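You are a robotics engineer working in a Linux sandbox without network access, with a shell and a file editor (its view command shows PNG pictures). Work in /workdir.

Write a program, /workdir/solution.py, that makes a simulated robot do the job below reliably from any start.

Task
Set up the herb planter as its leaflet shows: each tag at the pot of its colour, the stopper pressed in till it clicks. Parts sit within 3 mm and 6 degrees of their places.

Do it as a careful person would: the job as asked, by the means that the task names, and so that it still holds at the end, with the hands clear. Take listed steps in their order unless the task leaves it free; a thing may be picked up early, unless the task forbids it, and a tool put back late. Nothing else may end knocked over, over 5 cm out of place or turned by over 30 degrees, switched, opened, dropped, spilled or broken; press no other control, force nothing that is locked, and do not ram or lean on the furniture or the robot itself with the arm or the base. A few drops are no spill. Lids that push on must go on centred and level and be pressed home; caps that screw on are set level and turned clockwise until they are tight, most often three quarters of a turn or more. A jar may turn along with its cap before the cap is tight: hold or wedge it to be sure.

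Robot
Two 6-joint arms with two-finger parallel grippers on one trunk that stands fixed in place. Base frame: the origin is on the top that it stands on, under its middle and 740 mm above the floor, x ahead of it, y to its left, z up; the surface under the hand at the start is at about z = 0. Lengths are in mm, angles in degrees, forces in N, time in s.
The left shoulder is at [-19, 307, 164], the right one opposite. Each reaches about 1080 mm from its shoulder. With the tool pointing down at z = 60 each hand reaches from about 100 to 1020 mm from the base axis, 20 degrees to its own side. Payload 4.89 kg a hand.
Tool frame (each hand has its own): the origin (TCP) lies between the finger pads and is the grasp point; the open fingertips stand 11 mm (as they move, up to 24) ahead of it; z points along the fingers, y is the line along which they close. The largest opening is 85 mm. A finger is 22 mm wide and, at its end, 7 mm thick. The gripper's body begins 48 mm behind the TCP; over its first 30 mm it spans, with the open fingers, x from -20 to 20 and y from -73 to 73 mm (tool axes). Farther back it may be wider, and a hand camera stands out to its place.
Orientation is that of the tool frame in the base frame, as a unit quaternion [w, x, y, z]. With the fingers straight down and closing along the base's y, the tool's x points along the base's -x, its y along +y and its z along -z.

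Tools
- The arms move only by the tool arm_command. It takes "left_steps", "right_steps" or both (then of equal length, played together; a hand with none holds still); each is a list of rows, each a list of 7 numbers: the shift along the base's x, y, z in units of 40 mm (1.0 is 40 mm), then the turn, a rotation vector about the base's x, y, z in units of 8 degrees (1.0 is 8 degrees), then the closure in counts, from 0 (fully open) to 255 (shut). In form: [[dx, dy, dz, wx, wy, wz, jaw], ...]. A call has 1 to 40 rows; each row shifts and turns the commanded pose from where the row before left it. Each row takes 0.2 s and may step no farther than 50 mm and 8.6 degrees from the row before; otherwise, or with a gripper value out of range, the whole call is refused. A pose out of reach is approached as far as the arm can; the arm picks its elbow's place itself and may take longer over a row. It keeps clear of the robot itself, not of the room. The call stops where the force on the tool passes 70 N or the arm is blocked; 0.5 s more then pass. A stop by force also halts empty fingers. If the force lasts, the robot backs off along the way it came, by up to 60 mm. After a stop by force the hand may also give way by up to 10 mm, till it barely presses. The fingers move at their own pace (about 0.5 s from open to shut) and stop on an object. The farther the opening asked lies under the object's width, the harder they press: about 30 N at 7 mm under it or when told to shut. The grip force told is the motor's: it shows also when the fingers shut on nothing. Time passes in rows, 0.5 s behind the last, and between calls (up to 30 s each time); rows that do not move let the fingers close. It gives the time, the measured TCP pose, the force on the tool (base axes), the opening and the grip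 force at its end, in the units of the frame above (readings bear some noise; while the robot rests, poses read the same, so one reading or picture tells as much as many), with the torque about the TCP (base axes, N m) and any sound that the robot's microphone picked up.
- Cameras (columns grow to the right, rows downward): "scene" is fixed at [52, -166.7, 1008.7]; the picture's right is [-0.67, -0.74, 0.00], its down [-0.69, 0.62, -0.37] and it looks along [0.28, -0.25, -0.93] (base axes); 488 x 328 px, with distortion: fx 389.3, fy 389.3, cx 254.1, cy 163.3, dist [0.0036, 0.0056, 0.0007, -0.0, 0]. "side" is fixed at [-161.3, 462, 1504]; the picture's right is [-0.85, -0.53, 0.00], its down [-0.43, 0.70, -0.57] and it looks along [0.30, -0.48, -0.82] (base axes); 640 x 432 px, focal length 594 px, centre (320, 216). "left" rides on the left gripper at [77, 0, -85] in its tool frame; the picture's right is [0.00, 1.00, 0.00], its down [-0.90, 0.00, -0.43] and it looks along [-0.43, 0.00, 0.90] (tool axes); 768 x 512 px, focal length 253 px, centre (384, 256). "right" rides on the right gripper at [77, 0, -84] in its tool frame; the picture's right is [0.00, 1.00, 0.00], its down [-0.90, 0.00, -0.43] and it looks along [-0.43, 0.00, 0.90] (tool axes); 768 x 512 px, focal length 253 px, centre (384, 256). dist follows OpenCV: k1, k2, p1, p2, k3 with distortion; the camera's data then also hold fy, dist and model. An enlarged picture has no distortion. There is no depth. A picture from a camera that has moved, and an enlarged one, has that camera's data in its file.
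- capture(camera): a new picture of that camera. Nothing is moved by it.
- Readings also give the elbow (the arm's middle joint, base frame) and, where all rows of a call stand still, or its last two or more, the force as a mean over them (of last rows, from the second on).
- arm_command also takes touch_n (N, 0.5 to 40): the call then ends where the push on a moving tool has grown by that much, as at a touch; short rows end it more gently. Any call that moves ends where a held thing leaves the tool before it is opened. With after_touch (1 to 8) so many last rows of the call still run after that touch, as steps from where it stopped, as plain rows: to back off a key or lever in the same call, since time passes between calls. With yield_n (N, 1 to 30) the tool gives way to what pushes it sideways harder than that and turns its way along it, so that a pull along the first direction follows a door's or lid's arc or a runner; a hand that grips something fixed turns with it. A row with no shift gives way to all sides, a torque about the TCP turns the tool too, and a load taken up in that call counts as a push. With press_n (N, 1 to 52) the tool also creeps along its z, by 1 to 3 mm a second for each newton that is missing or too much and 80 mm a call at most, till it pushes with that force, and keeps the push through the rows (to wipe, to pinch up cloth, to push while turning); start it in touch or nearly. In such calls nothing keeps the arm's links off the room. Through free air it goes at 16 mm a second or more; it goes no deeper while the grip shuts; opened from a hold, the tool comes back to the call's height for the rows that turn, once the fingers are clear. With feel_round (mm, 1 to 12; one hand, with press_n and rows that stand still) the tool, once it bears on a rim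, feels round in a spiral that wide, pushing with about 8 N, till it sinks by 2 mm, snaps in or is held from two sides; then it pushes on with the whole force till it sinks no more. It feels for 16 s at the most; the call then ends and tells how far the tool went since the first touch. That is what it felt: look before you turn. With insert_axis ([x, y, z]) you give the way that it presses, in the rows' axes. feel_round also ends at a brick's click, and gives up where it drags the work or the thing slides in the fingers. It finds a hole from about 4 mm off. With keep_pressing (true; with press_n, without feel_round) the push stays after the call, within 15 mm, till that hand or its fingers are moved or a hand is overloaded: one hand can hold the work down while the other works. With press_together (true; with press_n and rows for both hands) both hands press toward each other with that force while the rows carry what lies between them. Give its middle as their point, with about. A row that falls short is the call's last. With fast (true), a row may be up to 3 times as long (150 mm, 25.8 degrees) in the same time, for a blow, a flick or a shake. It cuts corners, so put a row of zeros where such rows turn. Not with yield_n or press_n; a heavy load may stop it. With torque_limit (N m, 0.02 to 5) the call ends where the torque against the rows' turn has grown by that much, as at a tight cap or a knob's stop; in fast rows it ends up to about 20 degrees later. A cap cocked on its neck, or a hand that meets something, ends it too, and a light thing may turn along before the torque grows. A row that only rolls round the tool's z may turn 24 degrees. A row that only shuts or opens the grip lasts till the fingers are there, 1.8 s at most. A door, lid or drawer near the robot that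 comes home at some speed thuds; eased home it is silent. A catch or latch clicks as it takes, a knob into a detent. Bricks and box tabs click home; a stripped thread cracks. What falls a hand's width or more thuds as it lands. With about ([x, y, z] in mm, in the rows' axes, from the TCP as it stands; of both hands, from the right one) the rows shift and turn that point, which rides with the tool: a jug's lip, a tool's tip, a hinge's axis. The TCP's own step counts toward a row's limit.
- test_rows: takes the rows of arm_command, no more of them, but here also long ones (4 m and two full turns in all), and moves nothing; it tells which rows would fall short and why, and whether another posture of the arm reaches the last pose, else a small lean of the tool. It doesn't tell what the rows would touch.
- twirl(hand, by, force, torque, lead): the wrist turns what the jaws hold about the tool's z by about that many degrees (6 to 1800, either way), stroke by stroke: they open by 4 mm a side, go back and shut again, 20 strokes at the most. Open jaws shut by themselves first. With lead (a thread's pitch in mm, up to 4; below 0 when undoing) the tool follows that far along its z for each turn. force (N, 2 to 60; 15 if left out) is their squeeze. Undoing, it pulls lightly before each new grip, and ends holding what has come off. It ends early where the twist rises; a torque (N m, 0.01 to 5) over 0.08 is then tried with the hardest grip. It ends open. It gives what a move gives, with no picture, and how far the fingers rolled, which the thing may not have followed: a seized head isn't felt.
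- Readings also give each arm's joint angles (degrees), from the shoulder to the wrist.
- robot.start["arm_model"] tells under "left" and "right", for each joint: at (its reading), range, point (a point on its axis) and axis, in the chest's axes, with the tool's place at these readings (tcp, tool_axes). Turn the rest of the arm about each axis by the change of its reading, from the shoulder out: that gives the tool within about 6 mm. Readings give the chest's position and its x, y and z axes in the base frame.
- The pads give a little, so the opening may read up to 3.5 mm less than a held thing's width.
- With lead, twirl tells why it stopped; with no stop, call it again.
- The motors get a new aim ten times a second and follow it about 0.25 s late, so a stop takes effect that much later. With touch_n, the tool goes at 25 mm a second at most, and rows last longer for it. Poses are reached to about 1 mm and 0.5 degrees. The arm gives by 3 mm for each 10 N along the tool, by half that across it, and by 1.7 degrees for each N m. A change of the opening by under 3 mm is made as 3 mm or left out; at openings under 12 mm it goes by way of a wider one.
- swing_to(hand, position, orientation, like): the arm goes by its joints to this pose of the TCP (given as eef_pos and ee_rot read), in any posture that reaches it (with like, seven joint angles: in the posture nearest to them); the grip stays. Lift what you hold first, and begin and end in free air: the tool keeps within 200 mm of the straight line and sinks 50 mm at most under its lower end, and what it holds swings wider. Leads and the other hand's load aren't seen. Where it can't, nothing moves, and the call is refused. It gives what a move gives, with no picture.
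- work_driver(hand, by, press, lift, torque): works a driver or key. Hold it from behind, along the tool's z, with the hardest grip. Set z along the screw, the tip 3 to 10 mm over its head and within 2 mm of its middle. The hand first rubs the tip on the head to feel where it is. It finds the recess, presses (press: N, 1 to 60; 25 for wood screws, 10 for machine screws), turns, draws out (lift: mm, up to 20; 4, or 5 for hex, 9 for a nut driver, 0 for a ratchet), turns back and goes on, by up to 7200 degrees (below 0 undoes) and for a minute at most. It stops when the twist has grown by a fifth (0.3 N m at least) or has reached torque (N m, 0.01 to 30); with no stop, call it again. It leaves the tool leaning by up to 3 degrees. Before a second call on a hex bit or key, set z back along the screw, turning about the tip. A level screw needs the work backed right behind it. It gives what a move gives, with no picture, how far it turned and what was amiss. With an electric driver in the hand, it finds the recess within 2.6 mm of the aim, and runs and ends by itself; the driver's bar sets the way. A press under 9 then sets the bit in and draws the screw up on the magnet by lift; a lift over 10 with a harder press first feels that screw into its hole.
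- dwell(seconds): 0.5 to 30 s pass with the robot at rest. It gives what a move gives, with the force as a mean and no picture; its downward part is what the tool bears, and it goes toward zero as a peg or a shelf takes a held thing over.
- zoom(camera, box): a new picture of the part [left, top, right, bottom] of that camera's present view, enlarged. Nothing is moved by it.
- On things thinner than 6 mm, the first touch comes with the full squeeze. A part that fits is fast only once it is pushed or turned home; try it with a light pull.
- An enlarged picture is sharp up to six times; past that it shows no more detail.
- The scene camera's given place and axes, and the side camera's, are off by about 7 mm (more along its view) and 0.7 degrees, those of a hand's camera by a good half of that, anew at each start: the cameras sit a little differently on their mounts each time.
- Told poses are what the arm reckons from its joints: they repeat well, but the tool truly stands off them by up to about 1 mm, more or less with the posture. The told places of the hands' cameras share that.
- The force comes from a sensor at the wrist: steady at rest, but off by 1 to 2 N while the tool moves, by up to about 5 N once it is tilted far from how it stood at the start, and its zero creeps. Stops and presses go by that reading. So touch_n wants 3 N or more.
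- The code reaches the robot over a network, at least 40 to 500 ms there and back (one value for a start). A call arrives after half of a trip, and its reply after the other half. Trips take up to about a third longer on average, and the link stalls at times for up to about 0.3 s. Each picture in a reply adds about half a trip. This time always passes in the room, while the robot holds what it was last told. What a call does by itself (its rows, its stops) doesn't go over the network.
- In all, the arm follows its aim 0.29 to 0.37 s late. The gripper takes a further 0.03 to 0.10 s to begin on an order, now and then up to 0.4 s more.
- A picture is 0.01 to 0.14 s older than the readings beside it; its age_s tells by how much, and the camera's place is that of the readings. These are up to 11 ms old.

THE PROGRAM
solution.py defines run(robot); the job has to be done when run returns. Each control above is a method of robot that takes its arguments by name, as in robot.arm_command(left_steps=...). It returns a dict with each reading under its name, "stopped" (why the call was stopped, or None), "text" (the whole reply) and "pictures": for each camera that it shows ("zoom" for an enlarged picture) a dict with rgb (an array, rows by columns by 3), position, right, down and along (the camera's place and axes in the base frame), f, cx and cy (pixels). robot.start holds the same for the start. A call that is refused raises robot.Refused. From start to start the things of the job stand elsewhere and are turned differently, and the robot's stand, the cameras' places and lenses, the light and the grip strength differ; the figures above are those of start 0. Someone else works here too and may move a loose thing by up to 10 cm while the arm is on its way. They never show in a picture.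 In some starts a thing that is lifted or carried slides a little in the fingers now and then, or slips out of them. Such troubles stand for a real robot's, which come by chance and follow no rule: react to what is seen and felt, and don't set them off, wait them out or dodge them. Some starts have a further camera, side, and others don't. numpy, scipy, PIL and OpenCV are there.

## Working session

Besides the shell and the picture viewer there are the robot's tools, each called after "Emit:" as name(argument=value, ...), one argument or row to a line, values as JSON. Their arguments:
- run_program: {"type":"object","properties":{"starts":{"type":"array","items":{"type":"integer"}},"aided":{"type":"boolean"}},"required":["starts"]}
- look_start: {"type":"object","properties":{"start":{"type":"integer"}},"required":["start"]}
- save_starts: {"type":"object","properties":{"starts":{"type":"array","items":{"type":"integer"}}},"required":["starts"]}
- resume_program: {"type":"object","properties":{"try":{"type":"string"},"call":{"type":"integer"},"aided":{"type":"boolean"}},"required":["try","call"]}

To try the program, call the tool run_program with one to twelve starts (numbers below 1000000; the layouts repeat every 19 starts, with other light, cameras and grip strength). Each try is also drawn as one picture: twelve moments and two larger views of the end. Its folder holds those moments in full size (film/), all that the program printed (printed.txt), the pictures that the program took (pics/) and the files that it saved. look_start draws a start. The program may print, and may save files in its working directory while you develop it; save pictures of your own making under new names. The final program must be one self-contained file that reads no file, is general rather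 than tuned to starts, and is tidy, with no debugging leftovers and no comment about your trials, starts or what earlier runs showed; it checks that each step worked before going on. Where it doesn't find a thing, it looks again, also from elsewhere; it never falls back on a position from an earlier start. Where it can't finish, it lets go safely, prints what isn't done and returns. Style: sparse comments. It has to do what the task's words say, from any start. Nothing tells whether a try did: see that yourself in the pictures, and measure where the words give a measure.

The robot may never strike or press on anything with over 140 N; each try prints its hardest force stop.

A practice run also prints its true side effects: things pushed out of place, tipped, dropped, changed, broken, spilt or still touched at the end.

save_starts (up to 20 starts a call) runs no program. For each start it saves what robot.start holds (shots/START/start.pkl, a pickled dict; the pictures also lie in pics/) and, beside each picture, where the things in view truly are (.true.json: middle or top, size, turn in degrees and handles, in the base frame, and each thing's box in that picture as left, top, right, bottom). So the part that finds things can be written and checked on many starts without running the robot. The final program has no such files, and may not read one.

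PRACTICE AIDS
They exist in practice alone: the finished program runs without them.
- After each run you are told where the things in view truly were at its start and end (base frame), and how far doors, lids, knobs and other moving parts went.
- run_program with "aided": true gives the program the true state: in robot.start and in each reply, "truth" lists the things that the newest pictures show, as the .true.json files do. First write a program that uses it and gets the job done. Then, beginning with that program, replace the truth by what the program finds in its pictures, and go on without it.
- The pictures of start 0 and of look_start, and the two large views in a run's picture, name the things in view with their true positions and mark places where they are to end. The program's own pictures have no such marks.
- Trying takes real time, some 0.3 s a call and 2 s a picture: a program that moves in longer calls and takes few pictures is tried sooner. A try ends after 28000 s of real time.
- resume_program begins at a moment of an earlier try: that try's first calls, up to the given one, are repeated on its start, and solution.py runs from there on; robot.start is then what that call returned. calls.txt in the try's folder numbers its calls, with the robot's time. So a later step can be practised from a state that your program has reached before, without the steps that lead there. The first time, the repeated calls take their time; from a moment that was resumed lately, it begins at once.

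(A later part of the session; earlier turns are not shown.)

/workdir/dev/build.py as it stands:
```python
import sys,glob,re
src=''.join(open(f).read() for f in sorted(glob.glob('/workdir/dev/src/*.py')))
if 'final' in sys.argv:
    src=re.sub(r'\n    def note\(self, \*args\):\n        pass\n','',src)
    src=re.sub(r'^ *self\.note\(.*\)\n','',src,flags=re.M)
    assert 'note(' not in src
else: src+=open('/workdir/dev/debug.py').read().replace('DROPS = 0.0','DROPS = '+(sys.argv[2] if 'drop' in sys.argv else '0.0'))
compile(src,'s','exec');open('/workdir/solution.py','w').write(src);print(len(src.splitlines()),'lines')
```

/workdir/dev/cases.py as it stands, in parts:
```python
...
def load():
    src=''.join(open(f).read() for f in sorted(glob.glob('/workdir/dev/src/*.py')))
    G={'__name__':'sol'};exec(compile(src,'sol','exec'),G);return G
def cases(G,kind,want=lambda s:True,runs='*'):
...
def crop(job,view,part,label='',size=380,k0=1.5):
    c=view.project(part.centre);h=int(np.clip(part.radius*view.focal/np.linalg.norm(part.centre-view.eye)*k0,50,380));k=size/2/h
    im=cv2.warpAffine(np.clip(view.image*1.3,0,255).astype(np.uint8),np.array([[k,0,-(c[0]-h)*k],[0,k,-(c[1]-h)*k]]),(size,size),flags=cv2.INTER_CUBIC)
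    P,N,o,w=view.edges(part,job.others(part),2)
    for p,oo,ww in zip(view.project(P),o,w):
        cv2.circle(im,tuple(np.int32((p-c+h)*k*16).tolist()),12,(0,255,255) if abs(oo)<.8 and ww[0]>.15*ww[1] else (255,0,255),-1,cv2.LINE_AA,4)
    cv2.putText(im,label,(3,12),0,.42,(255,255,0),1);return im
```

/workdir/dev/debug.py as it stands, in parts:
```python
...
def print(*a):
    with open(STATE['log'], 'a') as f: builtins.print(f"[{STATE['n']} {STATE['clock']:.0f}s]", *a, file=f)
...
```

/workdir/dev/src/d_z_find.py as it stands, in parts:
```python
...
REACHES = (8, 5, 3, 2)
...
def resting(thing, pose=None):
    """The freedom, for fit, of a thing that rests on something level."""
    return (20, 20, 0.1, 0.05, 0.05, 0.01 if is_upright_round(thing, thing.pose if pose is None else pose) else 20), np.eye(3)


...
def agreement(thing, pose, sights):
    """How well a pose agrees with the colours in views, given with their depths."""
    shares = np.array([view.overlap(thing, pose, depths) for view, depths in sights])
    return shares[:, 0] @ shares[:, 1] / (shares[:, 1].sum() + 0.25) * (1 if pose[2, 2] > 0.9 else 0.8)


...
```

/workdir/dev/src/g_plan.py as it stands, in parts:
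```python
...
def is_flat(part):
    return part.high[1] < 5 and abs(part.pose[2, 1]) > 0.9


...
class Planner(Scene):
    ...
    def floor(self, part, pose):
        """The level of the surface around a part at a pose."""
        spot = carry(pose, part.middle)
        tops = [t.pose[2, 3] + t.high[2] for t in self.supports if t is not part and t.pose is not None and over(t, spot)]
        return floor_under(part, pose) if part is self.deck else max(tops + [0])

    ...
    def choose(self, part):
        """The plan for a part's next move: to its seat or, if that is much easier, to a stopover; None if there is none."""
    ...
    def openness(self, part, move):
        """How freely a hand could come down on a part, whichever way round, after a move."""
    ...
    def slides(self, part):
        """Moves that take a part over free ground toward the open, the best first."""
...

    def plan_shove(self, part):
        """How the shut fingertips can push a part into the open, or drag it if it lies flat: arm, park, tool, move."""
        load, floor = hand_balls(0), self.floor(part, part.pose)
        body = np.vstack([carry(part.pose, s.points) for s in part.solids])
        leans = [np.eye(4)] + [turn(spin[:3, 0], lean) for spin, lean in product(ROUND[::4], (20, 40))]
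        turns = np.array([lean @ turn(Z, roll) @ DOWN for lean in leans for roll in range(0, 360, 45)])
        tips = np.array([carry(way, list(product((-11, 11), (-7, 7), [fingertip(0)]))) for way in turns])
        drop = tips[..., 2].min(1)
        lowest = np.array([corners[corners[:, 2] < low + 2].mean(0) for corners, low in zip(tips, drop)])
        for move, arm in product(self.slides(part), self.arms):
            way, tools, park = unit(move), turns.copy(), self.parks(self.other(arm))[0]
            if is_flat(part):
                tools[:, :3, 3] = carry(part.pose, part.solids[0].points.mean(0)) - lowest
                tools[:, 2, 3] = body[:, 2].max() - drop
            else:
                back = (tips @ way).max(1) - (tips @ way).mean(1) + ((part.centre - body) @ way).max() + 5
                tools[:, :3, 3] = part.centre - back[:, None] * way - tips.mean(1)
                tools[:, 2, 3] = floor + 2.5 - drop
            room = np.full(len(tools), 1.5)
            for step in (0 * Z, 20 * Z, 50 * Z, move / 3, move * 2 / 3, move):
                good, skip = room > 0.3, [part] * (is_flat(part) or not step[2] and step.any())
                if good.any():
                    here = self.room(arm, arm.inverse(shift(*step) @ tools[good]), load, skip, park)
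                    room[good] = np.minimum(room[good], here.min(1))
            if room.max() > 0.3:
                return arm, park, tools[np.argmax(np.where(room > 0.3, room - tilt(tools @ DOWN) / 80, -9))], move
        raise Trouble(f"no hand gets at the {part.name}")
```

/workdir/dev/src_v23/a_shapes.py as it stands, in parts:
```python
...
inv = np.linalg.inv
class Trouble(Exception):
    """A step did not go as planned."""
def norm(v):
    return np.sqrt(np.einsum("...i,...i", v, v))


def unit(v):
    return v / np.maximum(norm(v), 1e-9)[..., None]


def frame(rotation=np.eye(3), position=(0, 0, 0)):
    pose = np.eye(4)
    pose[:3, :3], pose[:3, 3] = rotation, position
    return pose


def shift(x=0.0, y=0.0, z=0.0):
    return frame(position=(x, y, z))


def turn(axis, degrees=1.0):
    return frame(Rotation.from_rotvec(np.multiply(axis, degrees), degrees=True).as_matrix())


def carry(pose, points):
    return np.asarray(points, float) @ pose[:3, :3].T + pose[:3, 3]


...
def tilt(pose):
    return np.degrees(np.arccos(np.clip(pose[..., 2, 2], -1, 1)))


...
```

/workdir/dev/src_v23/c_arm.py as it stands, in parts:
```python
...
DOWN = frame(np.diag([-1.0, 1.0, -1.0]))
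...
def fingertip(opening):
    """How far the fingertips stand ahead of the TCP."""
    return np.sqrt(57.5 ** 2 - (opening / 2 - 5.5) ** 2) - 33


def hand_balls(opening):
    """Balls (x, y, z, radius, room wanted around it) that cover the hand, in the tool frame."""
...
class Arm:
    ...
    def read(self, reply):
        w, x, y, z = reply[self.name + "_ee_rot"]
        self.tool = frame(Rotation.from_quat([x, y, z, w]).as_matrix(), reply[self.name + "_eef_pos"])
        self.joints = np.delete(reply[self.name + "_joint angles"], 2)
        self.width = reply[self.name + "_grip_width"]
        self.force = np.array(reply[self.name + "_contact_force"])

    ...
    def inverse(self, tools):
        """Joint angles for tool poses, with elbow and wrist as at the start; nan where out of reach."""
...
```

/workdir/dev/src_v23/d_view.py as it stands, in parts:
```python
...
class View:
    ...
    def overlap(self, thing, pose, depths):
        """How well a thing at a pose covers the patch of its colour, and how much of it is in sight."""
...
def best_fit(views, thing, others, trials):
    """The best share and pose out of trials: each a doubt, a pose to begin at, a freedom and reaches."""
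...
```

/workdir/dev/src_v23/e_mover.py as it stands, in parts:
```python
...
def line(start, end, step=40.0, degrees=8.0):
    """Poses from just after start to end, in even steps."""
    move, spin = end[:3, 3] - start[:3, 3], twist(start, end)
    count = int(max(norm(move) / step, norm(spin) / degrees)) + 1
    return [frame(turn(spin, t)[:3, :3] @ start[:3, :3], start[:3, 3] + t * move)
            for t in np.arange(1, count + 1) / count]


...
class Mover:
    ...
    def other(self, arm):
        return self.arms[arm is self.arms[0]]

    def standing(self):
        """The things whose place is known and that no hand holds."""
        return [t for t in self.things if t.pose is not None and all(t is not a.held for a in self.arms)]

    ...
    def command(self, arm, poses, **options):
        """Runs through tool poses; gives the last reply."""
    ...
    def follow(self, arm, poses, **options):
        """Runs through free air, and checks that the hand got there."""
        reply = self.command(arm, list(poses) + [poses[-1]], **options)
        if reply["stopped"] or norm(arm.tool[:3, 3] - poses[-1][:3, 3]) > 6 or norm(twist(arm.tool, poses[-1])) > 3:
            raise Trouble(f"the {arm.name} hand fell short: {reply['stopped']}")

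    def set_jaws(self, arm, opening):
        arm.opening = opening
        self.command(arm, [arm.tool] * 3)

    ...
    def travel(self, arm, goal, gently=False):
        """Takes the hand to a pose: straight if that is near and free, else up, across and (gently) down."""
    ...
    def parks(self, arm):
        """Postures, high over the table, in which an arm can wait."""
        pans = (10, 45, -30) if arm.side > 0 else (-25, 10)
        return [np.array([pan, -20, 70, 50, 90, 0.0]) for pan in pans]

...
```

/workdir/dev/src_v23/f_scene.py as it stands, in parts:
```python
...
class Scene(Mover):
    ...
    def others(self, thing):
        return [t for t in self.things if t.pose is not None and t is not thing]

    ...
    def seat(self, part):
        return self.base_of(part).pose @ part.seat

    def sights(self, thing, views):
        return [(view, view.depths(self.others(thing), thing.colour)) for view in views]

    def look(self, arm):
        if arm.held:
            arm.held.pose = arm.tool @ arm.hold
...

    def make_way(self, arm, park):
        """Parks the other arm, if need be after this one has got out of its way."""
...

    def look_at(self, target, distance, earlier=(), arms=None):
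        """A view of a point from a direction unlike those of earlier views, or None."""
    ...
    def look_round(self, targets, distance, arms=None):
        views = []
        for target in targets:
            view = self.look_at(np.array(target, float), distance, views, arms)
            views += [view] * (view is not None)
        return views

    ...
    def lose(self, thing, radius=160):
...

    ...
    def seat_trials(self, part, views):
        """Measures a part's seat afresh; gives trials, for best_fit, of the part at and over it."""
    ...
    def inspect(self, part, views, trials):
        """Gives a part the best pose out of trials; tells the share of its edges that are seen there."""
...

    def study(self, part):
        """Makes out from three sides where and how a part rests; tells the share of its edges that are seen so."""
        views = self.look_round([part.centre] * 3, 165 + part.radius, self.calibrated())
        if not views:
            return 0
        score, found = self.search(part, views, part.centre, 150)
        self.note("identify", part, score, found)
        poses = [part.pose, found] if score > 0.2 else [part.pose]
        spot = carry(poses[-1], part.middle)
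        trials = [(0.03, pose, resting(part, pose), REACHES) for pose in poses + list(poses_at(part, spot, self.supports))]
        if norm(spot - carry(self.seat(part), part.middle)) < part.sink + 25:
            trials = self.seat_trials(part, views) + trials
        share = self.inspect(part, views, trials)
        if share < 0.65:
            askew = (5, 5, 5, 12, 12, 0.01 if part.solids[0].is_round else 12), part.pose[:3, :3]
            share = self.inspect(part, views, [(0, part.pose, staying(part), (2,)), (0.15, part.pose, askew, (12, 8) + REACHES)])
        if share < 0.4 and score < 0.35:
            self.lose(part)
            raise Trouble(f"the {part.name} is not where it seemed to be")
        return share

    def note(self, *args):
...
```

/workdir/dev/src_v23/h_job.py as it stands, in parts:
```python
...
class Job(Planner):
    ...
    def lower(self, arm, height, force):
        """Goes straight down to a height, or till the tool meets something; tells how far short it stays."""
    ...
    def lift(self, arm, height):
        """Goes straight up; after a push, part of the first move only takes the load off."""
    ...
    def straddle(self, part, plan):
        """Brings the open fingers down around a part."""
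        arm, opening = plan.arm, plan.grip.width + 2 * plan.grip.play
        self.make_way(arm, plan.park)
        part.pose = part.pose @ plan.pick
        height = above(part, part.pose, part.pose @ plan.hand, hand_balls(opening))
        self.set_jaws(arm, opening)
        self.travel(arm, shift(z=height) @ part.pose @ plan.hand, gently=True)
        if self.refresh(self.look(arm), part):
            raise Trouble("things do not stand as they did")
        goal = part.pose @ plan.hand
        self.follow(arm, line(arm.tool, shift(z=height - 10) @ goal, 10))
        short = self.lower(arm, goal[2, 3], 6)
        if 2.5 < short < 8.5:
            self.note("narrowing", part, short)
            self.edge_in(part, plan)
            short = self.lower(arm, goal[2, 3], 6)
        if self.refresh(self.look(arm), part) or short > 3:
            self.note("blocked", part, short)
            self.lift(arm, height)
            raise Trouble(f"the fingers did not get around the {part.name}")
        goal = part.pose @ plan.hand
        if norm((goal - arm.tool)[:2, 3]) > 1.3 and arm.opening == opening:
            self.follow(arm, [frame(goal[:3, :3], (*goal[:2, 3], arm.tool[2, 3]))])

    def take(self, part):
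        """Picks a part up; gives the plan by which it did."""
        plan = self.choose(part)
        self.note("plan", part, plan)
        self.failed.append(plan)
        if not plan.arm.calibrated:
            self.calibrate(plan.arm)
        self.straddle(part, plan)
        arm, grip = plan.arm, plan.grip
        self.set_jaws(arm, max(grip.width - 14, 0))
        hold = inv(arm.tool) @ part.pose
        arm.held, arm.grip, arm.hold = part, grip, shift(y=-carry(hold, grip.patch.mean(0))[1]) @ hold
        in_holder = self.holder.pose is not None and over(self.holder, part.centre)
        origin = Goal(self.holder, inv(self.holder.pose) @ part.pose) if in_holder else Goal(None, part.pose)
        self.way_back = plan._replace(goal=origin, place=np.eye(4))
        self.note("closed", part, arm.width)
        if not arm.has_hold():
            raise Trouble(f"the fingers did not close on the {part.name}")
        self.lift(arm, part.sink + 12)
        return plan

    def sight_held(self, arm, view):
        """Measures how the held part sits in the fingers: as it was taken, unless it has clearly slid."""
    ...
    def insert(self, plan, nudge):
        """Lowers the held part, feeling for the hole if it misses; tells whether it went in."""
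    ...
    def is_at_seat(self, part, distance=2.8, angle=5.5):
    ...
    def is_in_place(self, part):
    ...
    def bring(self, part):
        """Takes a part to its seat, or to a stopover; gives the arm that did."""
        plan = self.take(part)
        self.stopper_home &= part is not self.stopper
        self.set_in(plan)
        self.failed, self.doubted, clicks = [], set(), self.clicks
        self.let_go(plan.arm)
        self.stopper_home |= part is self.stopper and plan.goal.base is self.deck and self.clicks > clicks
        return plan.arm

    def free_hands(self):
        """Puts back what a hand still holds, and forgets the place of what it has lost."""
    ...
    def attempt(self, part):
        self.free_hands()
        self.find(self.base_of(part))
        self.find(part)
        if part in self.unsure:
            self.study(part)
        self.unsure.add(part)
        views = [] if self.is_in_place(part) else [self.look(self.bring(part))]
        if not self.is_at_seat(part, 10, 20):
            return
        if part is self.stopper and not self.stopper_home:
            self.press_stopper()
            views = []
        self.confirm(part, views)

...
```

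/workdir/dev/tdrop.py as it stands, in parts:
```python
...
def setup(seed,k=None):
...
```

```bash
cd /workdir && python - <<'E'
def sub(f,a,b,n=1):
    p='/workdir/dev/src/'+f;s=open(p).read();assert s.count(a)>=1,(f,a);open(p,'w').write(s.replace(a,b) if n==0 else s.replace(a,b,n))
sub('g_plan.py','''            room = np.full(len(tools), 1.5)
            for step in (0 * Z, 20 * Z, 50 * Z, move / 3, move * 2 / 3, move):
                good, skip = room > 0.3, [part] * (is_flat(part) or not step[2] and step.any())
''','''            room = np.full(len(tools), 1.5)
            for i, step in enumerate((0 * Z, 20 * Z, 50 * Z, move / 3, move * 2 / 3, move)):
                good, skip = room > 0.3, [part] if is_flat(part) or i > 2 else []
''')
E
export OMP_NUM_THREADS=1; timeout 570 python dev/tdrop.py - 2 5 10 11 14 18 24 27 28 29 34 37 36 39 41 51 53 55 58
```

```text
2 L15 float lean 87 lvl 0 at [ 376. -467.] wall 81 yaw 172: FAIL t5
5 L12 basil tag lean 90 lvl 0 at [ 249. -416.] wall 182 yaw 71: shove r [-17.  98.] 40 t1 | l 7.0 -50 w40 ->deck t10
10 L14 chive tag lean 90 lvl 0 at [ 243. -543.] wall 105 yaw -9: FAIL t9
11 L2 gauge tube lean 86 lvl 0 at [ 361. -555.] wall 43 yaw -166: FAIL t11
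14 L2 basil tag lean 90 lvl 0 at [ 234. -536.] wall 62 yaw 107: shove l [-17.  98.] 20 t1 | shove r [17. 98.] 40 t1 | l 7.0 -50 w40 ->deck t14
24 L7 float lean 180 lvl 0 at [ 486. -601.] wall 97 yaw 166: FAIL t5
18 L16 basil pot lean 78 lvl 0 at [482. 185.] wall 733 yaw 113: shove r [23. 19.] 40 t2 | r 2.0 -60 w56 ->deck t14
27 L0 thyme tag lean 90 lvl 0 at [ 163. -562.] wall 236 yaw 38: shove r [17. 98.] 40 t1 | r 13.2 40 w40 ->holder | r 2.1 10 w40 ->deck t10
28 L12 basil tag lean 180 lvl 0 at [ 256. -409.] wall 189 yaw 29: shove r [-10. -59.] 40 t2 | FAIL t12
34 L1 stopper lean 180 lvl 0 at [ 560. -508.] wall 140 yaw -166: FAIL t5
29 L17 stopper lean 90 lvl 0 at [ 432. -452.] wall 96 yaw -83: FAIL t11
37 L3 thyme tag lean 90 lvl 0 at [ 259. -341.] wall 257 yaw 72: shove r [17. 98.] 20 t1 | l 7.0 -50 w40 ->deck t7
36 L7 gauge tube lean 86 lvl 0 at [ 170. -489.] wall 209 yaw 94: shove r [77. 64.] 40 t1 | l 1.5 -60 w22 ->deck t8
39 L18 chive pot lean 78 lvl 0 at [ 334. -134.] wall 564 yaw 83: shove r [-50. -87.] 20 t1 | l 2.1 -60 w56 ->deck t12
51 L7 chive tag lean 90 lvl 0 at [ 324. -616.] wall 82 yaw 40: shove r [-10.  59.] 40 t1 | r 17.9 -60 w40 ->None | l 7.0 -50 w40 ->deck t12
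41 L12 chive tag lean 90 lvl 0 at [ 252. -533.] wall 65 yaw 174: shove l [-30.  52.] 20 t1 | shove l [17. 98.] 20 t1 | l 16.0 90 w40 ->None | l 7.0 -50 w40 ->deck t23
53 L14 stopper lean 90 lvl 0 at [ 324. -612.] wall 36 yaw -169: FAIL t8
55 L18 basil tag lean 90 lvl 0 at [ 209. -486.] wall 212 yaw 148: shove r [17. 98.] 40 t1 | l 16.9 -90 w40 ->None | l 7.0 -50 w40 ->deck t8
58 L9 float lean 87 lvl 0 at [ 237. -376.] wall 172 yaw -104: shove l [-10. -59.] 40 t2 | l 18.5 110 w14 ->None | r 5.0 30 w14 ->deck t12
```

```bash
cd /workdir && cat > dev/tds.py <<'E'
import sys;A=sys.argv[1:];__name__='x'
exec(open('/workdir/dev/tdrop.py').read())
for seed in map(int,A):
    J,p,s,lean,level=setup(seed)
    S=J.slides(p);print(seed,p.name,p.centre,'open',round(J.openness(p,0*X),1),'slides',[(m[:2],round(J.openness(p,m),1)) for m in S[:5]],len(S))
    old=J.room;log=[]
    def room(arm,joints,load,skip=(),*a,**k):
        r=old(arm,joints,load,skip,*a,**k)
        if len(r)>12 or len(load)==len(hand_balls(0)):
            names=[t.name for t in J.standing() if t not in skip]+['fixed','own','low'];b=r[r.min(1).argmax()]
            log.append((arm.name[0],len(r),round(b.min(),1),[(n,round(float(x),1)) for n,x in zip(names,b) if x<.4][:3] if b.max()>-9 else 'unreach'))
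        return r
    J.slides=lambda p:S[:3];J.room=room
    try: print(J.plan_shove(p)[3])
    except Trouble: pass
    for l in log:
        if l[2]<=.3: print('    ',*l)
E
export OMP_NUM_THREADS=1; python dev/tds.py 2 10 11 53 24 29 34
```

```text
2 float [ 376. -467.    6.] open -5.9 slides [(array([60.,  0.]), np.float64(-5.3)), (array([-100.,    0.]), np.float64(-5.8)), (array([-60.,   0.]), np.float64(-5.8)), (array([100.,   0.]), np.float64(-5.9)), (array([-30.,   0.]), np.float64(-5.9))] 5
     r 152 -1.3 [('holder', -1.3), ('float', -0.2), ('chive tag', -0.7)]
     l 152 -0.5 [('holder', -0.5), ('chive tag', 0.1)]
     r 152 -0.0 [('holder', 0.2), ('wall', -0.0)]
     l 152 0.2 [('holder', 0.2)]
     r 152 -0.0 [('holder', 0.2), ('wall', -0.0)]
     l 152 0.2 [('holder', 0.2)]
10 chive tag [ 243. -543.    2.] open -5.7 slides [(array([17., 98.]), np.float64(0.0)), (array([-17.,  98.]), np.float64(-0.9)), (array([-50.,  87.]), np.float64(-3.1)), (array([-77.,  64.]), np.float64(-4.7)), (array([-10.,  59.]), np.float64(-5.4))] 17
     r 152 -0.3 [('sill', -0.3)]
     l 152 -0.1 [('fixed', -0.1)]
     r 152 -0.3 [('sill', -0.3)]
     l 152 -0.1 [('fixed', -0.1)]
     r 152 -0.3 [('sill', -0.3)]
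     l 152 -0.1 [('fixed', -0.1)]
11 gauge tube [ 361. -555.   10.] open -6.0 slides [(array([-94.,  34.]), np.float64(-5.8)), (array([-56.,  21.]), np.float64(-5.8)), (array([-23.,  19.]), np.float64(-5.9)), (array([15., 26.]), np.float64(-5.9)), (array([-28.,  10.]), np.float64(-5.9))] 12
     r 152 -0.1 [('sill', -0.1)]
     l 152 -0.6 [('deck', 0.3), ('stopper', -0.6)]
     r 152 -0.1 [('sill', -0.1)]
     l 152 -0.6 [('deck', 0.3), ('stopper', -0.6)]
     r 152 -1.6 [('sill', -1.6)]
     l 152 -0.5 [('deck', 0.3), ('stopper', -0.5)]
53 stopper [ 324. -612.   12.] open -6.1 slides [(array([-56.,  21.]), np.float64(-4.7)), (array([-15.,  26.]), np.float64(-5.0)), (array([-23.,  19.]), np.float64(-5.1)), (array([-60.,   0.]), np.float64(-5.3)), (array([-28.,  10.]), np.float64(-5.4))] 12
     r 152 0.2 [('sill', 0.2)]
     l 152 -9.0 unreach
     r 152 -0.2 [('stopper', -0.2), ('sill', 0.2)]
     l 152 -9.0 unreach
     r 152 0.1 [('sill', 0.1)]
     l 152 -9.0 unreach
24 float [ 486. -601.   36.] open -5.5 slides [(array([50., 87.]), np.float64(-0.3)), (array([77., 64.]), np.float64(-0.5)), (array([46., 39.]), np.float64(-1.4)), (array([94., 34.]), np.float64(-1.9)), (array([30., 52.]), np.float64(-2.0))] 21
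     r 152 -1.6 [('holder', -1.6), ('float', -1.6)]
     l 152 -9.0 unreach
     r 152 -2.9 [('holder', -2.9), ('float', -2.2)]
     l 152 -9.0 unreach
     r 152 -2.9 [('holder', -2.9), ('float', -2.2)]
     l 152 -9.0 unreach
29 stopper [ 432. -452.   12.] open -4.7 slides [(array([17., 98.]), np.float64(-0.2)), (array([50., 87.]), np.float64(-0.3)), (array([10., 59.]), np.float64(-1.0)), (array([77., 64.]), np.float64(-2.5)), (array([30., 52.]), np.float64(-2.7))] 12
     r 152 -0.7 [('stopper', 0.3), ('wall', -0.7), ('sill', -0.0)]
     l 152 0.3 [('stopper', 0.3)]
     l 1 -9.0 unreach
     r 152 -1.1 [('holder', -0.9), ('stopper', -1.1), ('wall', -1.1)]
     l 152 -1.3 [('holder', -1.3), ('stopper', -0.7)]
     r 152 -0.7 [('stopper', 0.3), ('wall', -0.7), ('sill', -0.0)]
     l 152 0.3 [('stopper', 0.3)]
     l 1 -9.0 unreach
34 stopper [ 560. -508.   12.] open -2.3 slides [(array([-60.,   0.]), np.float64(-1.5)), (array([-94.,  34.]), np.float64(-1.5)), (array([-56.,  21.]), np.float64(-1.6)), (array([-30.,   0.]), np.float64(-2.0)), (array([-28.,  10.]), np.float64(-2.1))] 5
     r 152 -0.2 [('leaflet', 0.2), ('stopper', -0.1), ('wall', -0.2)]
     l 152 -9.0 unreach
     r 2 -0.8 [('leaflet', -0.8)]
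     l 152 -9.0 unreach
     r 2 -0.2 [('leaflet', -0.2)]
     l 152 -9.0 unreach
```

```bash
cd /workdir && python - <<'E'
p='/workdir/dev/src/g_plan.py';s=open(p).read()
i=s.index('    def plan_shove(self, part):')
s=s[:i]+'''    def shoving_tools(self, part, way, count=700):
        """Random poses of the shut hand with its tip behind a part, or on it if it lies flat, and how far aside each is."""
        angles = self.random.uniform(0, (360, 58, 360), (count, 3))
        tools = np.array([frame(rotation) @ DOWN for rotation in Rotation.from_euler("zyz", angles, degrees=True).as_matrix()])
        tips = np.array([carry(tool, list(product((-11, 11), (-7, 7), [fingertip(0)]))) for tool in tools])
        body = np.vstack([carry(part.pose, s.points) for s in part.solids])
        aside, back = self.random.uniform((-5, 4), (5, 16), (count, 2)).T
        if is_flat(part):
            lowest = tips[range(count), tips[..., 2].argmin(1)]
            spots, level = carry(part.pose, part.solids[0].points.mean(0)) - lowest, body[:, 2].max()
        else:
            back += (tips @ way).max(1) - (tips @ way).mean(1) + ((part.centre - body) @ way).max()
            spots, level = part.centre - back[:, None] * way - tips.mean(1), self.floor(part, part.pose) + 2.5
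        tools[:, :3, 3] = spots + aside[:, None] * np.cross(Z, way)
        tools[:, 2, 3] = level - tips[..., 2].min(1)
        return tools, np.abs(aside)

    def plan_shove(self, part):
        """How the fingertips can push or drag a part into the open: arm, the other's posture, tool pose and move."""
        for move, arm in product(self.slides(part), self.arms):
            park = self.parks(self.other(arm))[0]
            tools, aside = self.shoving_tools(part, unit(move))
            room = np.full(len(tools), 1.5)
            for i, step in enumerate((0 * Z, 20 * Z, 50 * Z, move / 3, move * 2 / 3, move)):
                good, skip = room > 0.1, [part] if is_flat(part) or i > 2 else []
                if good.any():
                    here = self.room(arm, arm.inverse(shift(*step) @ tools[good]), hand_balls(0), skip, park)
                    room[good] = np.minimum(room[good], here.min(1))
            if room.max() > 0.1:
                merit = np.where(room > 0.1, room - tilt(tools @ DOWN) / 80 - aside / 15, -np.inf)
                return arm, park, tools[merit.argmax()], move
        raise Trouble(f"no hand gets at the {part.name}")
'''
open(p,'w').write(s)
E
export OMP_NUM_THREADS=1; timeout 570 python dev/tdrop.py - 2 10 11 24 28 29 34 53
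```

```text
2 L15 float lean 87 lvl 0 at [ 376. -467.] wall 81 yaw 172: shove l [-60.   0.] 16 t3 | l 10.3 -90 w14 ->None | r 4.0 30 w14 ->deck t10
10 L14 chive tag lean 90 lvl 0 at [ 243. -543.] wall 105 yaw -9: shove r [17. 98.] 34 t1 | l 12.5 -90 w40 ->None | l 7.0 -50 w40 ->deck t23
11 L2 gauge tube lean 86 lvl 0 at [ 361. -555.] wall 43 yaw -166: shove r [-23.  19.] 55 t2 | shove r [-28.  10.] 48 t1 | FAIL t30
24 L7 float lean 180 lvl 0 at [ 486. -601.] wall 97 yaw 166: shove r [ 5. 30.] 38 t7 | FAIL t20
28 L12 basil tag lean 180 lvl 0 at [ 256. -409.] wall 189 yaw 29: shove l [-17.  98.] 0 t1 | l 27.8 130 w40 ->None | l 7.0 -50 w40 ->deck t13
29 L17 stopper lean 90 lvl 0 at [ 432. -452.] wall 96 yaw -83: shove r [17. 98.] 34 t1 | l 5.4 -90 w24 ->None | l 2.4 -60 w24 ->deck t13
34 L1 stopper lean 180 lvl 0 at [ 560. -508.] wall 140 yaw -166: shove r [-60.   0.] 5 t2 | r 21.7 -150 w24 ->None | l 2.4 -60 w24 ->deck t11
53 L14 stopper lean 90 lvl 0 at [ 324. -612.] wall 36 yaw -169: shove r [-28.  10.] 48 t2 | FAIL t18
```

```bash
cd /workdir && python - <<'E'
def sub(f,a,b,n=1):
    p='/workdir/dev/src/'+f;s=open(p).read();assert s.count(a)>=1,(f,a);open(p,'w').write(s.replace(a,b) if n==0 else s.replace(a,b,n))
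sub('h_job.py','''            self.follow(arm, [frame(goal[:3, :3], (*goal[:2, 3], arm.tool[2, 3]))])

    def take(self, part):
        """Picks a part up; gives the plan by which it did."""
        plan = self.choose(part)
        self.note("plan", part, plan)
''','''            self.follow(arm, [frame(goal[:3, :3], (*goal[:2, 3], arm.tool[2, 3]))])
        if carry(part.pose, plan.grip.patch)[:, 2].max() < self.floor(part, part.pose) + 9:
            self.lower(arm, arm.tool[2, 3] - 6, 4)  # a thin part is pinched as deep as the surface allows

    def shove(self, part):
        """Pushes or drags toward the open a part that cannot be grasped where it is."""
        arm, park, tool, move = self.plan_shove(part)
        self.note("shove", part, arm.name, move, tilt(tool @ DOWN))
        self.make_way(arm, park)
        self.set_jaws(arm, 0)
        self.travel(arm, shift(z=20) @ tool, gently=True)
        self.lower(arm, tool[2, 3] - 5, 4)
        if is_flat(part):
            self.command(arm, line(arm.tool, shift(*move) @ arm.tool, 6), press_n=6, insert_axis=[0, 0, -1])
        else:
            self.lift(arm, 2.5)
            self.command(arm, line(arm.tool, shift(*move) @ arm.tool, 5), touch_n=12)
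        part.pose = shift(*move) @ part.pose
        self.lose(part)
        self.lift(arm, 50)

    def take(self, part, plan):
        self.note("plan", part, plan)
''')
sub('h_job.py','''        self.lift(arm, part.sink + 12)
        return plan
''','''        self.lift(arm, part.sink + 12)
''')
sub('h_job.py','''        """Takes a part to its seat, or to a stopover; gives the arm that did."""
        plan = self.take(part)
''','''        """Takes a part to its seat, or a step toward it; gives views of where it then is."""
        plan = self.choose(part)
        if plan is None:
            self.shove(part)
            return []
        self.take(part, plan)
''')
sub('h_job.py','''        return plan.arm

    def free_hands''','''        return [self.look(plan.arm)]

    def free_hands''')
sub('h_job.py','''        views = [] if self.is_in_place(part) else [self.look(self.bring(part))]
        if not self.is_at_seat(part, 10, 20):''','''        views = [] if self.is_in_place(part) else self.bring(part)
        if part.pose is None or not self.is_at_seat(part, 10, 20):''')
sub('f_scene.py','''        for target in targets:
            view = self.look_at(np.array(target, float), distance, views, arms)
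''','''        for target in np.array(targets, float):
            view = self.look_at(target, distance, views, arms) or self.look_at(target, 1.6 * distance, views, arms)
''')
E
cat > /tmp/t1.py <<'E'
import sys;sys.path.insert(0,'/workdir/dev')
from cases import *
import time
np.set_printoptions(suppress=True,precision=1,linewidth=170)
G=load();globals().update({k:v for k,v in G.items() if k not in('__name__',)})
seen=set()
for s,job,part,views in cases(G,'inspect',lambda s:len(s['views'])==3 and s['id'] not in seen and not seen.add(s['id']),runs=sys.argv[1]):
    if len(sys.argv)>2 and s['id'] not in sys.argv[2:]: continue
    job.look_round=lambda *a:views;t0=time.time()
    try: sh=job.study(part)
    except Trouble as e: print(s['id'],e);continue
    t=s['true'];e=part.centre-t['centre']
    print(s['id'],part.name,round(sh,2),'tilt',round(float(tilt(part.pose))),t['tilt'],e,f't{time.time()-t0:.0f}','BAD'*bool(norm(e)>5 or abs(tilt(part.pose)-t['tilt'])>10),flush=True)
E
export OMP_NUM_THREADS=1; timeout 570 python /tmp/t1.py 023 2>&1 | awk '!/^23:(57|62|63|67):.*(tag|float) 0.* tilt 9/ || /BAD/'
```

```text
23:57:37 stopper 0.88 tilt 0 0 [-1.1  1.1 -0. ] t1 
23:57:151 thyme pot 0.81 tilt 78 77 [-1.6  1.1  0.3] t3 
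23:57:182 thyme pot 0.56 tilt 78 77 [ 1.1 -1.4  0.3] t3 
23:57:242 basil tag 0.83 tilt 0 0 [-1.2 -0.  -0. ] t1 
23:61:37 stopper 0.8 tilt 0 0 [ 0.7  0.3 -0.1] t1 
23:61:96 float 0.75 tilt 6 6 [-0.1 -0.7 -0.8] t3 
23:61:190 thyme tag 0.82 tilt 0 0 [-0.5 -0.4 -0. ] t1 
23:62:33 deck 0.93 tilt 0 0 [-0.8  0.9 -0.7] t1 
23:62:60 deck 0.89 tilt 0 0 [-0.1  0.3 -0.2] t1 
23:62:67 stopper 0.84 tilt 0 0 [ 0.1  2.2 -0. ] t1 
23:62:94 stopper 0.59 tilt 88 90 [ 0.8 -1.5 -2.3] t3 
23:62:120 stopper 0.89 tilt 0 0 [-1.5  1.4 -0.1] t1 
23:62:180 float 0.69 tilt 87 90 [-0.8  1.1  1.6] t3 
23:63:38 stopper 0.87 tilt 0 0 [ 0.9  2.3 -0.1] t2 
23:63:58 stopper 0.84 tilt 90 90 [1.2 2.4 0.2] t4 
23:63:64 stopper 0.86 tilt 90 90 [1.  2.3 0.2] t2 
23:63:96 stopper 0.53 tilt 90 90 [1.8 3.9 0.2] t3 
23:63:114 stopper 0.64 tilt 90 90 [-1.7  2.2  0.3] t3 
23:63:193 basil pot 0.87 tilt 0 0 [-0.8  1.7 -0.1] t1 
23:63:214 basil pot 0.67 tilt 78 77 [-1.8 -1.4 -0. ] t3 
23:64:40 deck 0.65 tilt 0 0 [ 0.1  0.7 -0.4] t4 
23:64:65 stopper 0.91 tilt 90 90 [0.9 0.3 0.2] t1 
23:64:86 stopper 0.83 tilt 90 90 [0.3 0.4 0.2] t1 
23:64:110 stopper 0.8 tilt 90 90 [ 0.1 -0.4  0.2] t1 
23:64:208 chive pot 0.49 tilt 0 0 [ 1.6 -0.8 -0.1] t3 
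23:64:247 thyme pot 0.83 tilt 78 77 [ 0.9 -0.3  0.4] t4 
23:64:307 basil tag 0.83 tilt 0 0 [ 0.1 -0.6  0. ] t1 
23:66:37 stopper 0.9 tilt 0 0 [ 1.3  1.3 -0. ] t2 
23:66:78 gauge tube 0.69 tilt 86 86 [ 0.6  1.  -0.2] t4 
23:66:102 gauge tube 0.87 tilt 86 86 [0.3 0.5 0.1] t1 
23:66:148 float 0.78 tilt 12 11 [ 0.   0.2 -1.1] t3 
23:66:226 thyme pot 0.69 tilt 78 77 [-1.9  2.5  0.6] t3 
23:66:306 chive tag 0.67 tilt 0 0 [-0.4  1.4 -0.4] t9 
23:67:33 deck 0.95 tilt 0 0 [ 0.9  0.7 -0.8] t1 
23:67:59 stopper 0.78 tilt 0 0 [ 1.5  0.6 -1.4] t3 
23:67:105 stopper 0.82 tilt 90 90 [ 0.9  0.9 -0.2] t4 
23:67:154 gauge tube 0.66 tilt 0 0 [ 1.2 -0.3 -0.1] t3 
23:67:213 basil pot 0.41 tilt 78 77 [  3.  -26.   -0.1] t3 BAD
23:67:227 basil pot 0.73 tilt 78 77 [ 0.9  1.5 -0.2] t3 
23:67:266 chive pot 0.82 tilt 0 0 [ 0.6  0.7 -0.1] t1 
23:67:305 thyme pot 0.64 tilt 180 180 [ 0.5  0.1 -0.3] t4 
23:67:324 thyme pot 0.66 tilt 180 180 [ 0.9 -0.  -0.3] t3 
23:67:337 thyme pot 0.67 tilt 180 180 [ 0.7  0.1 -0.2] t3 
23:67:377 thyme tag 0.76 tilt 0 0 [ 1.1  0.9 -0. ] t1 
23:68:37 stopper 0.83 tilt 0 0 [-0.1  1.  -0.1] t1 
23:68:64 stopper 0.86 tilt 0 0 [-0.3 -0.1 -0.1] t1 
23:68:123 float 0.71 tilt 0 0 [-0.1  0.9 -0. ] t3 
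23:68:198 thyme pot 0.7 tilt 78 77 [-0.5  0.5  0.4] t3 
23:68:255 basil tag 0.71 tilt 0 180 [ -0.6  -0.5 -18. ] t6 BAD
```

```bash
cd /workdir && cat > /tmp/t2.py <<'E'
import sys;sys.path.insert(0,'/workdir/dev')
from cases import *
np.set_printoptions(suppress=True,precision=2,linewidth=170)
G=load();globals().update({k:v for k,v in G.items() if k not in('__name__',)})
for s,job,part,views in cases(G,'inspect',lambda s:s['id']=='23:68:255',runs='023'):
    ims=[];p0=part.pose;S=job.sights(part,views)
    for pose in (p0,p0@shift(z=62)@turn(X,180)):
        sh,part.pose=best_fit(views,part,job.others(None),[(0,pose,resting(part,pose),REACHES)])
        print(sh,part.centre,agreement(part,part.pose,S),[np.round(v.overlap(part,part.pose,d),2) for v,d in S])
        ims.append(np.hstack([crop(job,v,part) for v in views]))
    print(job.holder.pose,carry(inv(job.holder.pose),part.centre))
    cv2.imwrite('/tmp/p.png',np.vstack(ims)[...,::-1]);break
E
OMP_NUM_THREADS=1 python /tmp/t2.py
```

```text
0.7384181721630406 [ 258.43 -344.52   26.98] 0.5872460051328046 [array([0.66, 0.93]), array([0.66, 0.93]), array([0.6 , 0.95])]
0.7364538475792647 [ 258.31 -344.28   44.97] 0.5791090476912735 [array([0.8 , 0.94]), array([0.79, 0.94]), array([0.77, 0.96])]
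[[   0.46    0.89    0.    319.41]
 [  -0.89    0.46    0.   -393.55]
 [   0.     -0.      1.      0.  ]
 [   0.      0.      0.      1.  ]] [-71.92 -31.45  44.97]
```

View /tmp/p.png

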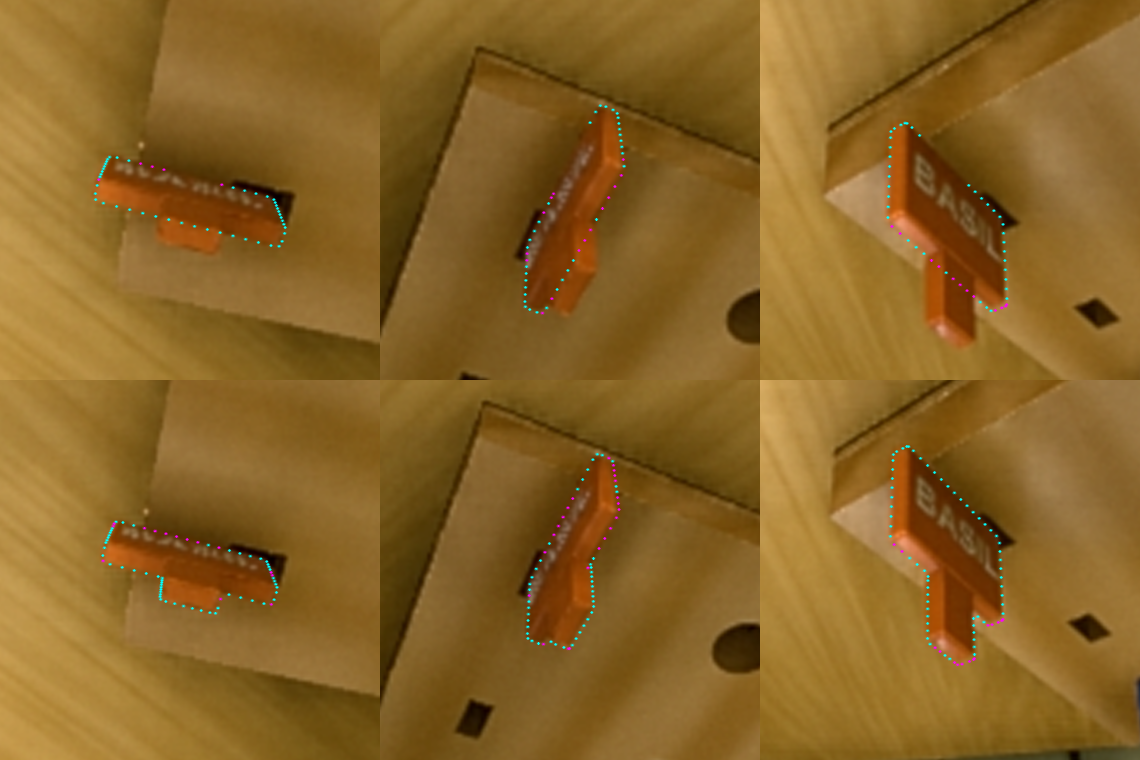

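```bash
cd /workdir && python - <<'E'
def sub(f,a,b,n=1):
    p='/workdir/dev/src/'+f;s=open(p).read();assert s.count(a)>=1,(f,a);open(p,'w').write(s.replace(a,b) if n==0 else s.replace(a,b,n))
sub('f_scene.py','''        if norm(spot - carry(self.seat(part), part.middle)) < part.sink + 25:
            trials = self.seat_trials(part, views) + trials
        share = self.inspect(part, views, trials)
''','''        near_seat = norm(spot - carry(self.seat(part), part.middle)) < part.sink + 25
        share = self.inspect(part, views, (self.seat_trials(part, views) if near_seat else []) + trials)
        if part in self.tags and not near_seat:  # a tag's head has the same edges either way up
            flipped, sights = part.pose @ shift(z=62) @ turn(X, 180), self.sights(part, views)
            gains = [view.overlap(part, flipped, depths)[0] - view.overlap(part, part.pose, depths)[0] for view, depths in sights]
            part.pose = flipped if np.mean(gains) > 0.04 else part.pose
''')
E
export OMP_NUM_THREADS=1; sed -i "s/len(s\['views'\])==3 and/len(s['views'])==3 and 'tag' in s['part'] and/" /tmp/t1.py; timeout 570 python /tmp/t1.py '02*' 2>&1 | cut -c1-80 | awk '{k=$1; sub(/:[0-9]*$/,"",k); if (c[k]++<3 || /BAD/) print}'
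```

```text
21:42:167 basil tag 0.71 tilt 1 0 [ 0.3 -0.7 -1.4] t6 
21:46:219 chive tag 0.79 tilt 0 0 [ 0.2  0.2 -0.1] t1 
21:56:221 basil tag 0.77 tilt 0 0 [ 0.2 -0.9 -0. ] t1 
21:56:236 basil tag 0.83 tilt 0 0 [-0.  -1.  -0.1] t1 
21:58:156 thyme tag 0.82 tilt 0 0 [-0.2 -0.6 -0.1] t1 
21:58:228 basil tag 0.77 tilt 1 0 [ 0.3 -0.5 -2.8] t9 
22:47:210 chive tag 0.82 tilt 0 0 [ 0.5  0.2 -1.4] t2 
22:49:184 basil tag 0.67 tilt 1 0 [ 0.6 -0.6 -2.6] t7 
22:52:198 basil tag 0.72 tilt 0 0 [ 0.2  1.3 -0. ] t7 
22:52:245 thyme tag 0.72 tilt 0 0 [-0.5  0.6 -1.6] t9 
22:52:251 chive tag 0.78 tilt 1 0 [-0.1 -0.5 -0.9] t2 
22:53:187 thyme tag 0.66 tilt 0 0 [1.5 1.2 0.4] t10 
22:65:205 chive tag 0.61 tilt 0 0 [-0.5  0.1  0.8] t7 
22:65:228 chive tag 0.66 tilt 0 0 [-0.8  0.3  3.9] t9 
22:65:234 chive tag 0.66 tilt 0 0 [0.1 0.7 3.9] t9 
23:57:242 basil tag 0.83 tilt 0 0 [-1.2 -0.  -0. ] t1 
23:57:281 chive tag 0.94 tilt 90 90 [-1.2  0.3 -0.6] t1 
23:57:287 chive tag 0.94 tilt 90 90 [-1.3  0.3 -0.6] t1 
23:61:190 thyme tag 0.82 tilt 0 0 [-0.5 -0.4 -0. ] t1 
23:63:312 basil tag 0.8 tilt 90 90 [-0.8 -1.1 -0.7] t5 
23:63:318 basil tag 0.62 tilt 90 90 [-2.3 -0.5 -0.8] t5 
23:63:324 basil tag 0.65 tilt 90 90 [ 0.5 -0.2 -0.6] t5 
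23:64:307 basil tag 0.83 tilt 0 0 [ 0.1 -0.6  0. ] t1 
23:66:306 chive tag 0.67 tilt 0 0 [-0.4  1.4 -0.4] t9 
23:67:377 thyme tag 0.76 tilt 0 0 [ 1.1  0.9 -0. ] t1 
23:67:415 basil tag 0.77 tilt 90 90 [ 1.   0.8 -0.7] t1 
23:67:423 basil tag 0.7 tilt 90 90 [ 0.9  0.9 -0.7] t5 
23:68:255 basil tag 0.71 tilt 180 180 [-0.6 -0.5 -0. ] t6 
```

```bash
cd /workdir && python dev/build.py drop 0.45
```

```text
1888 lines
```

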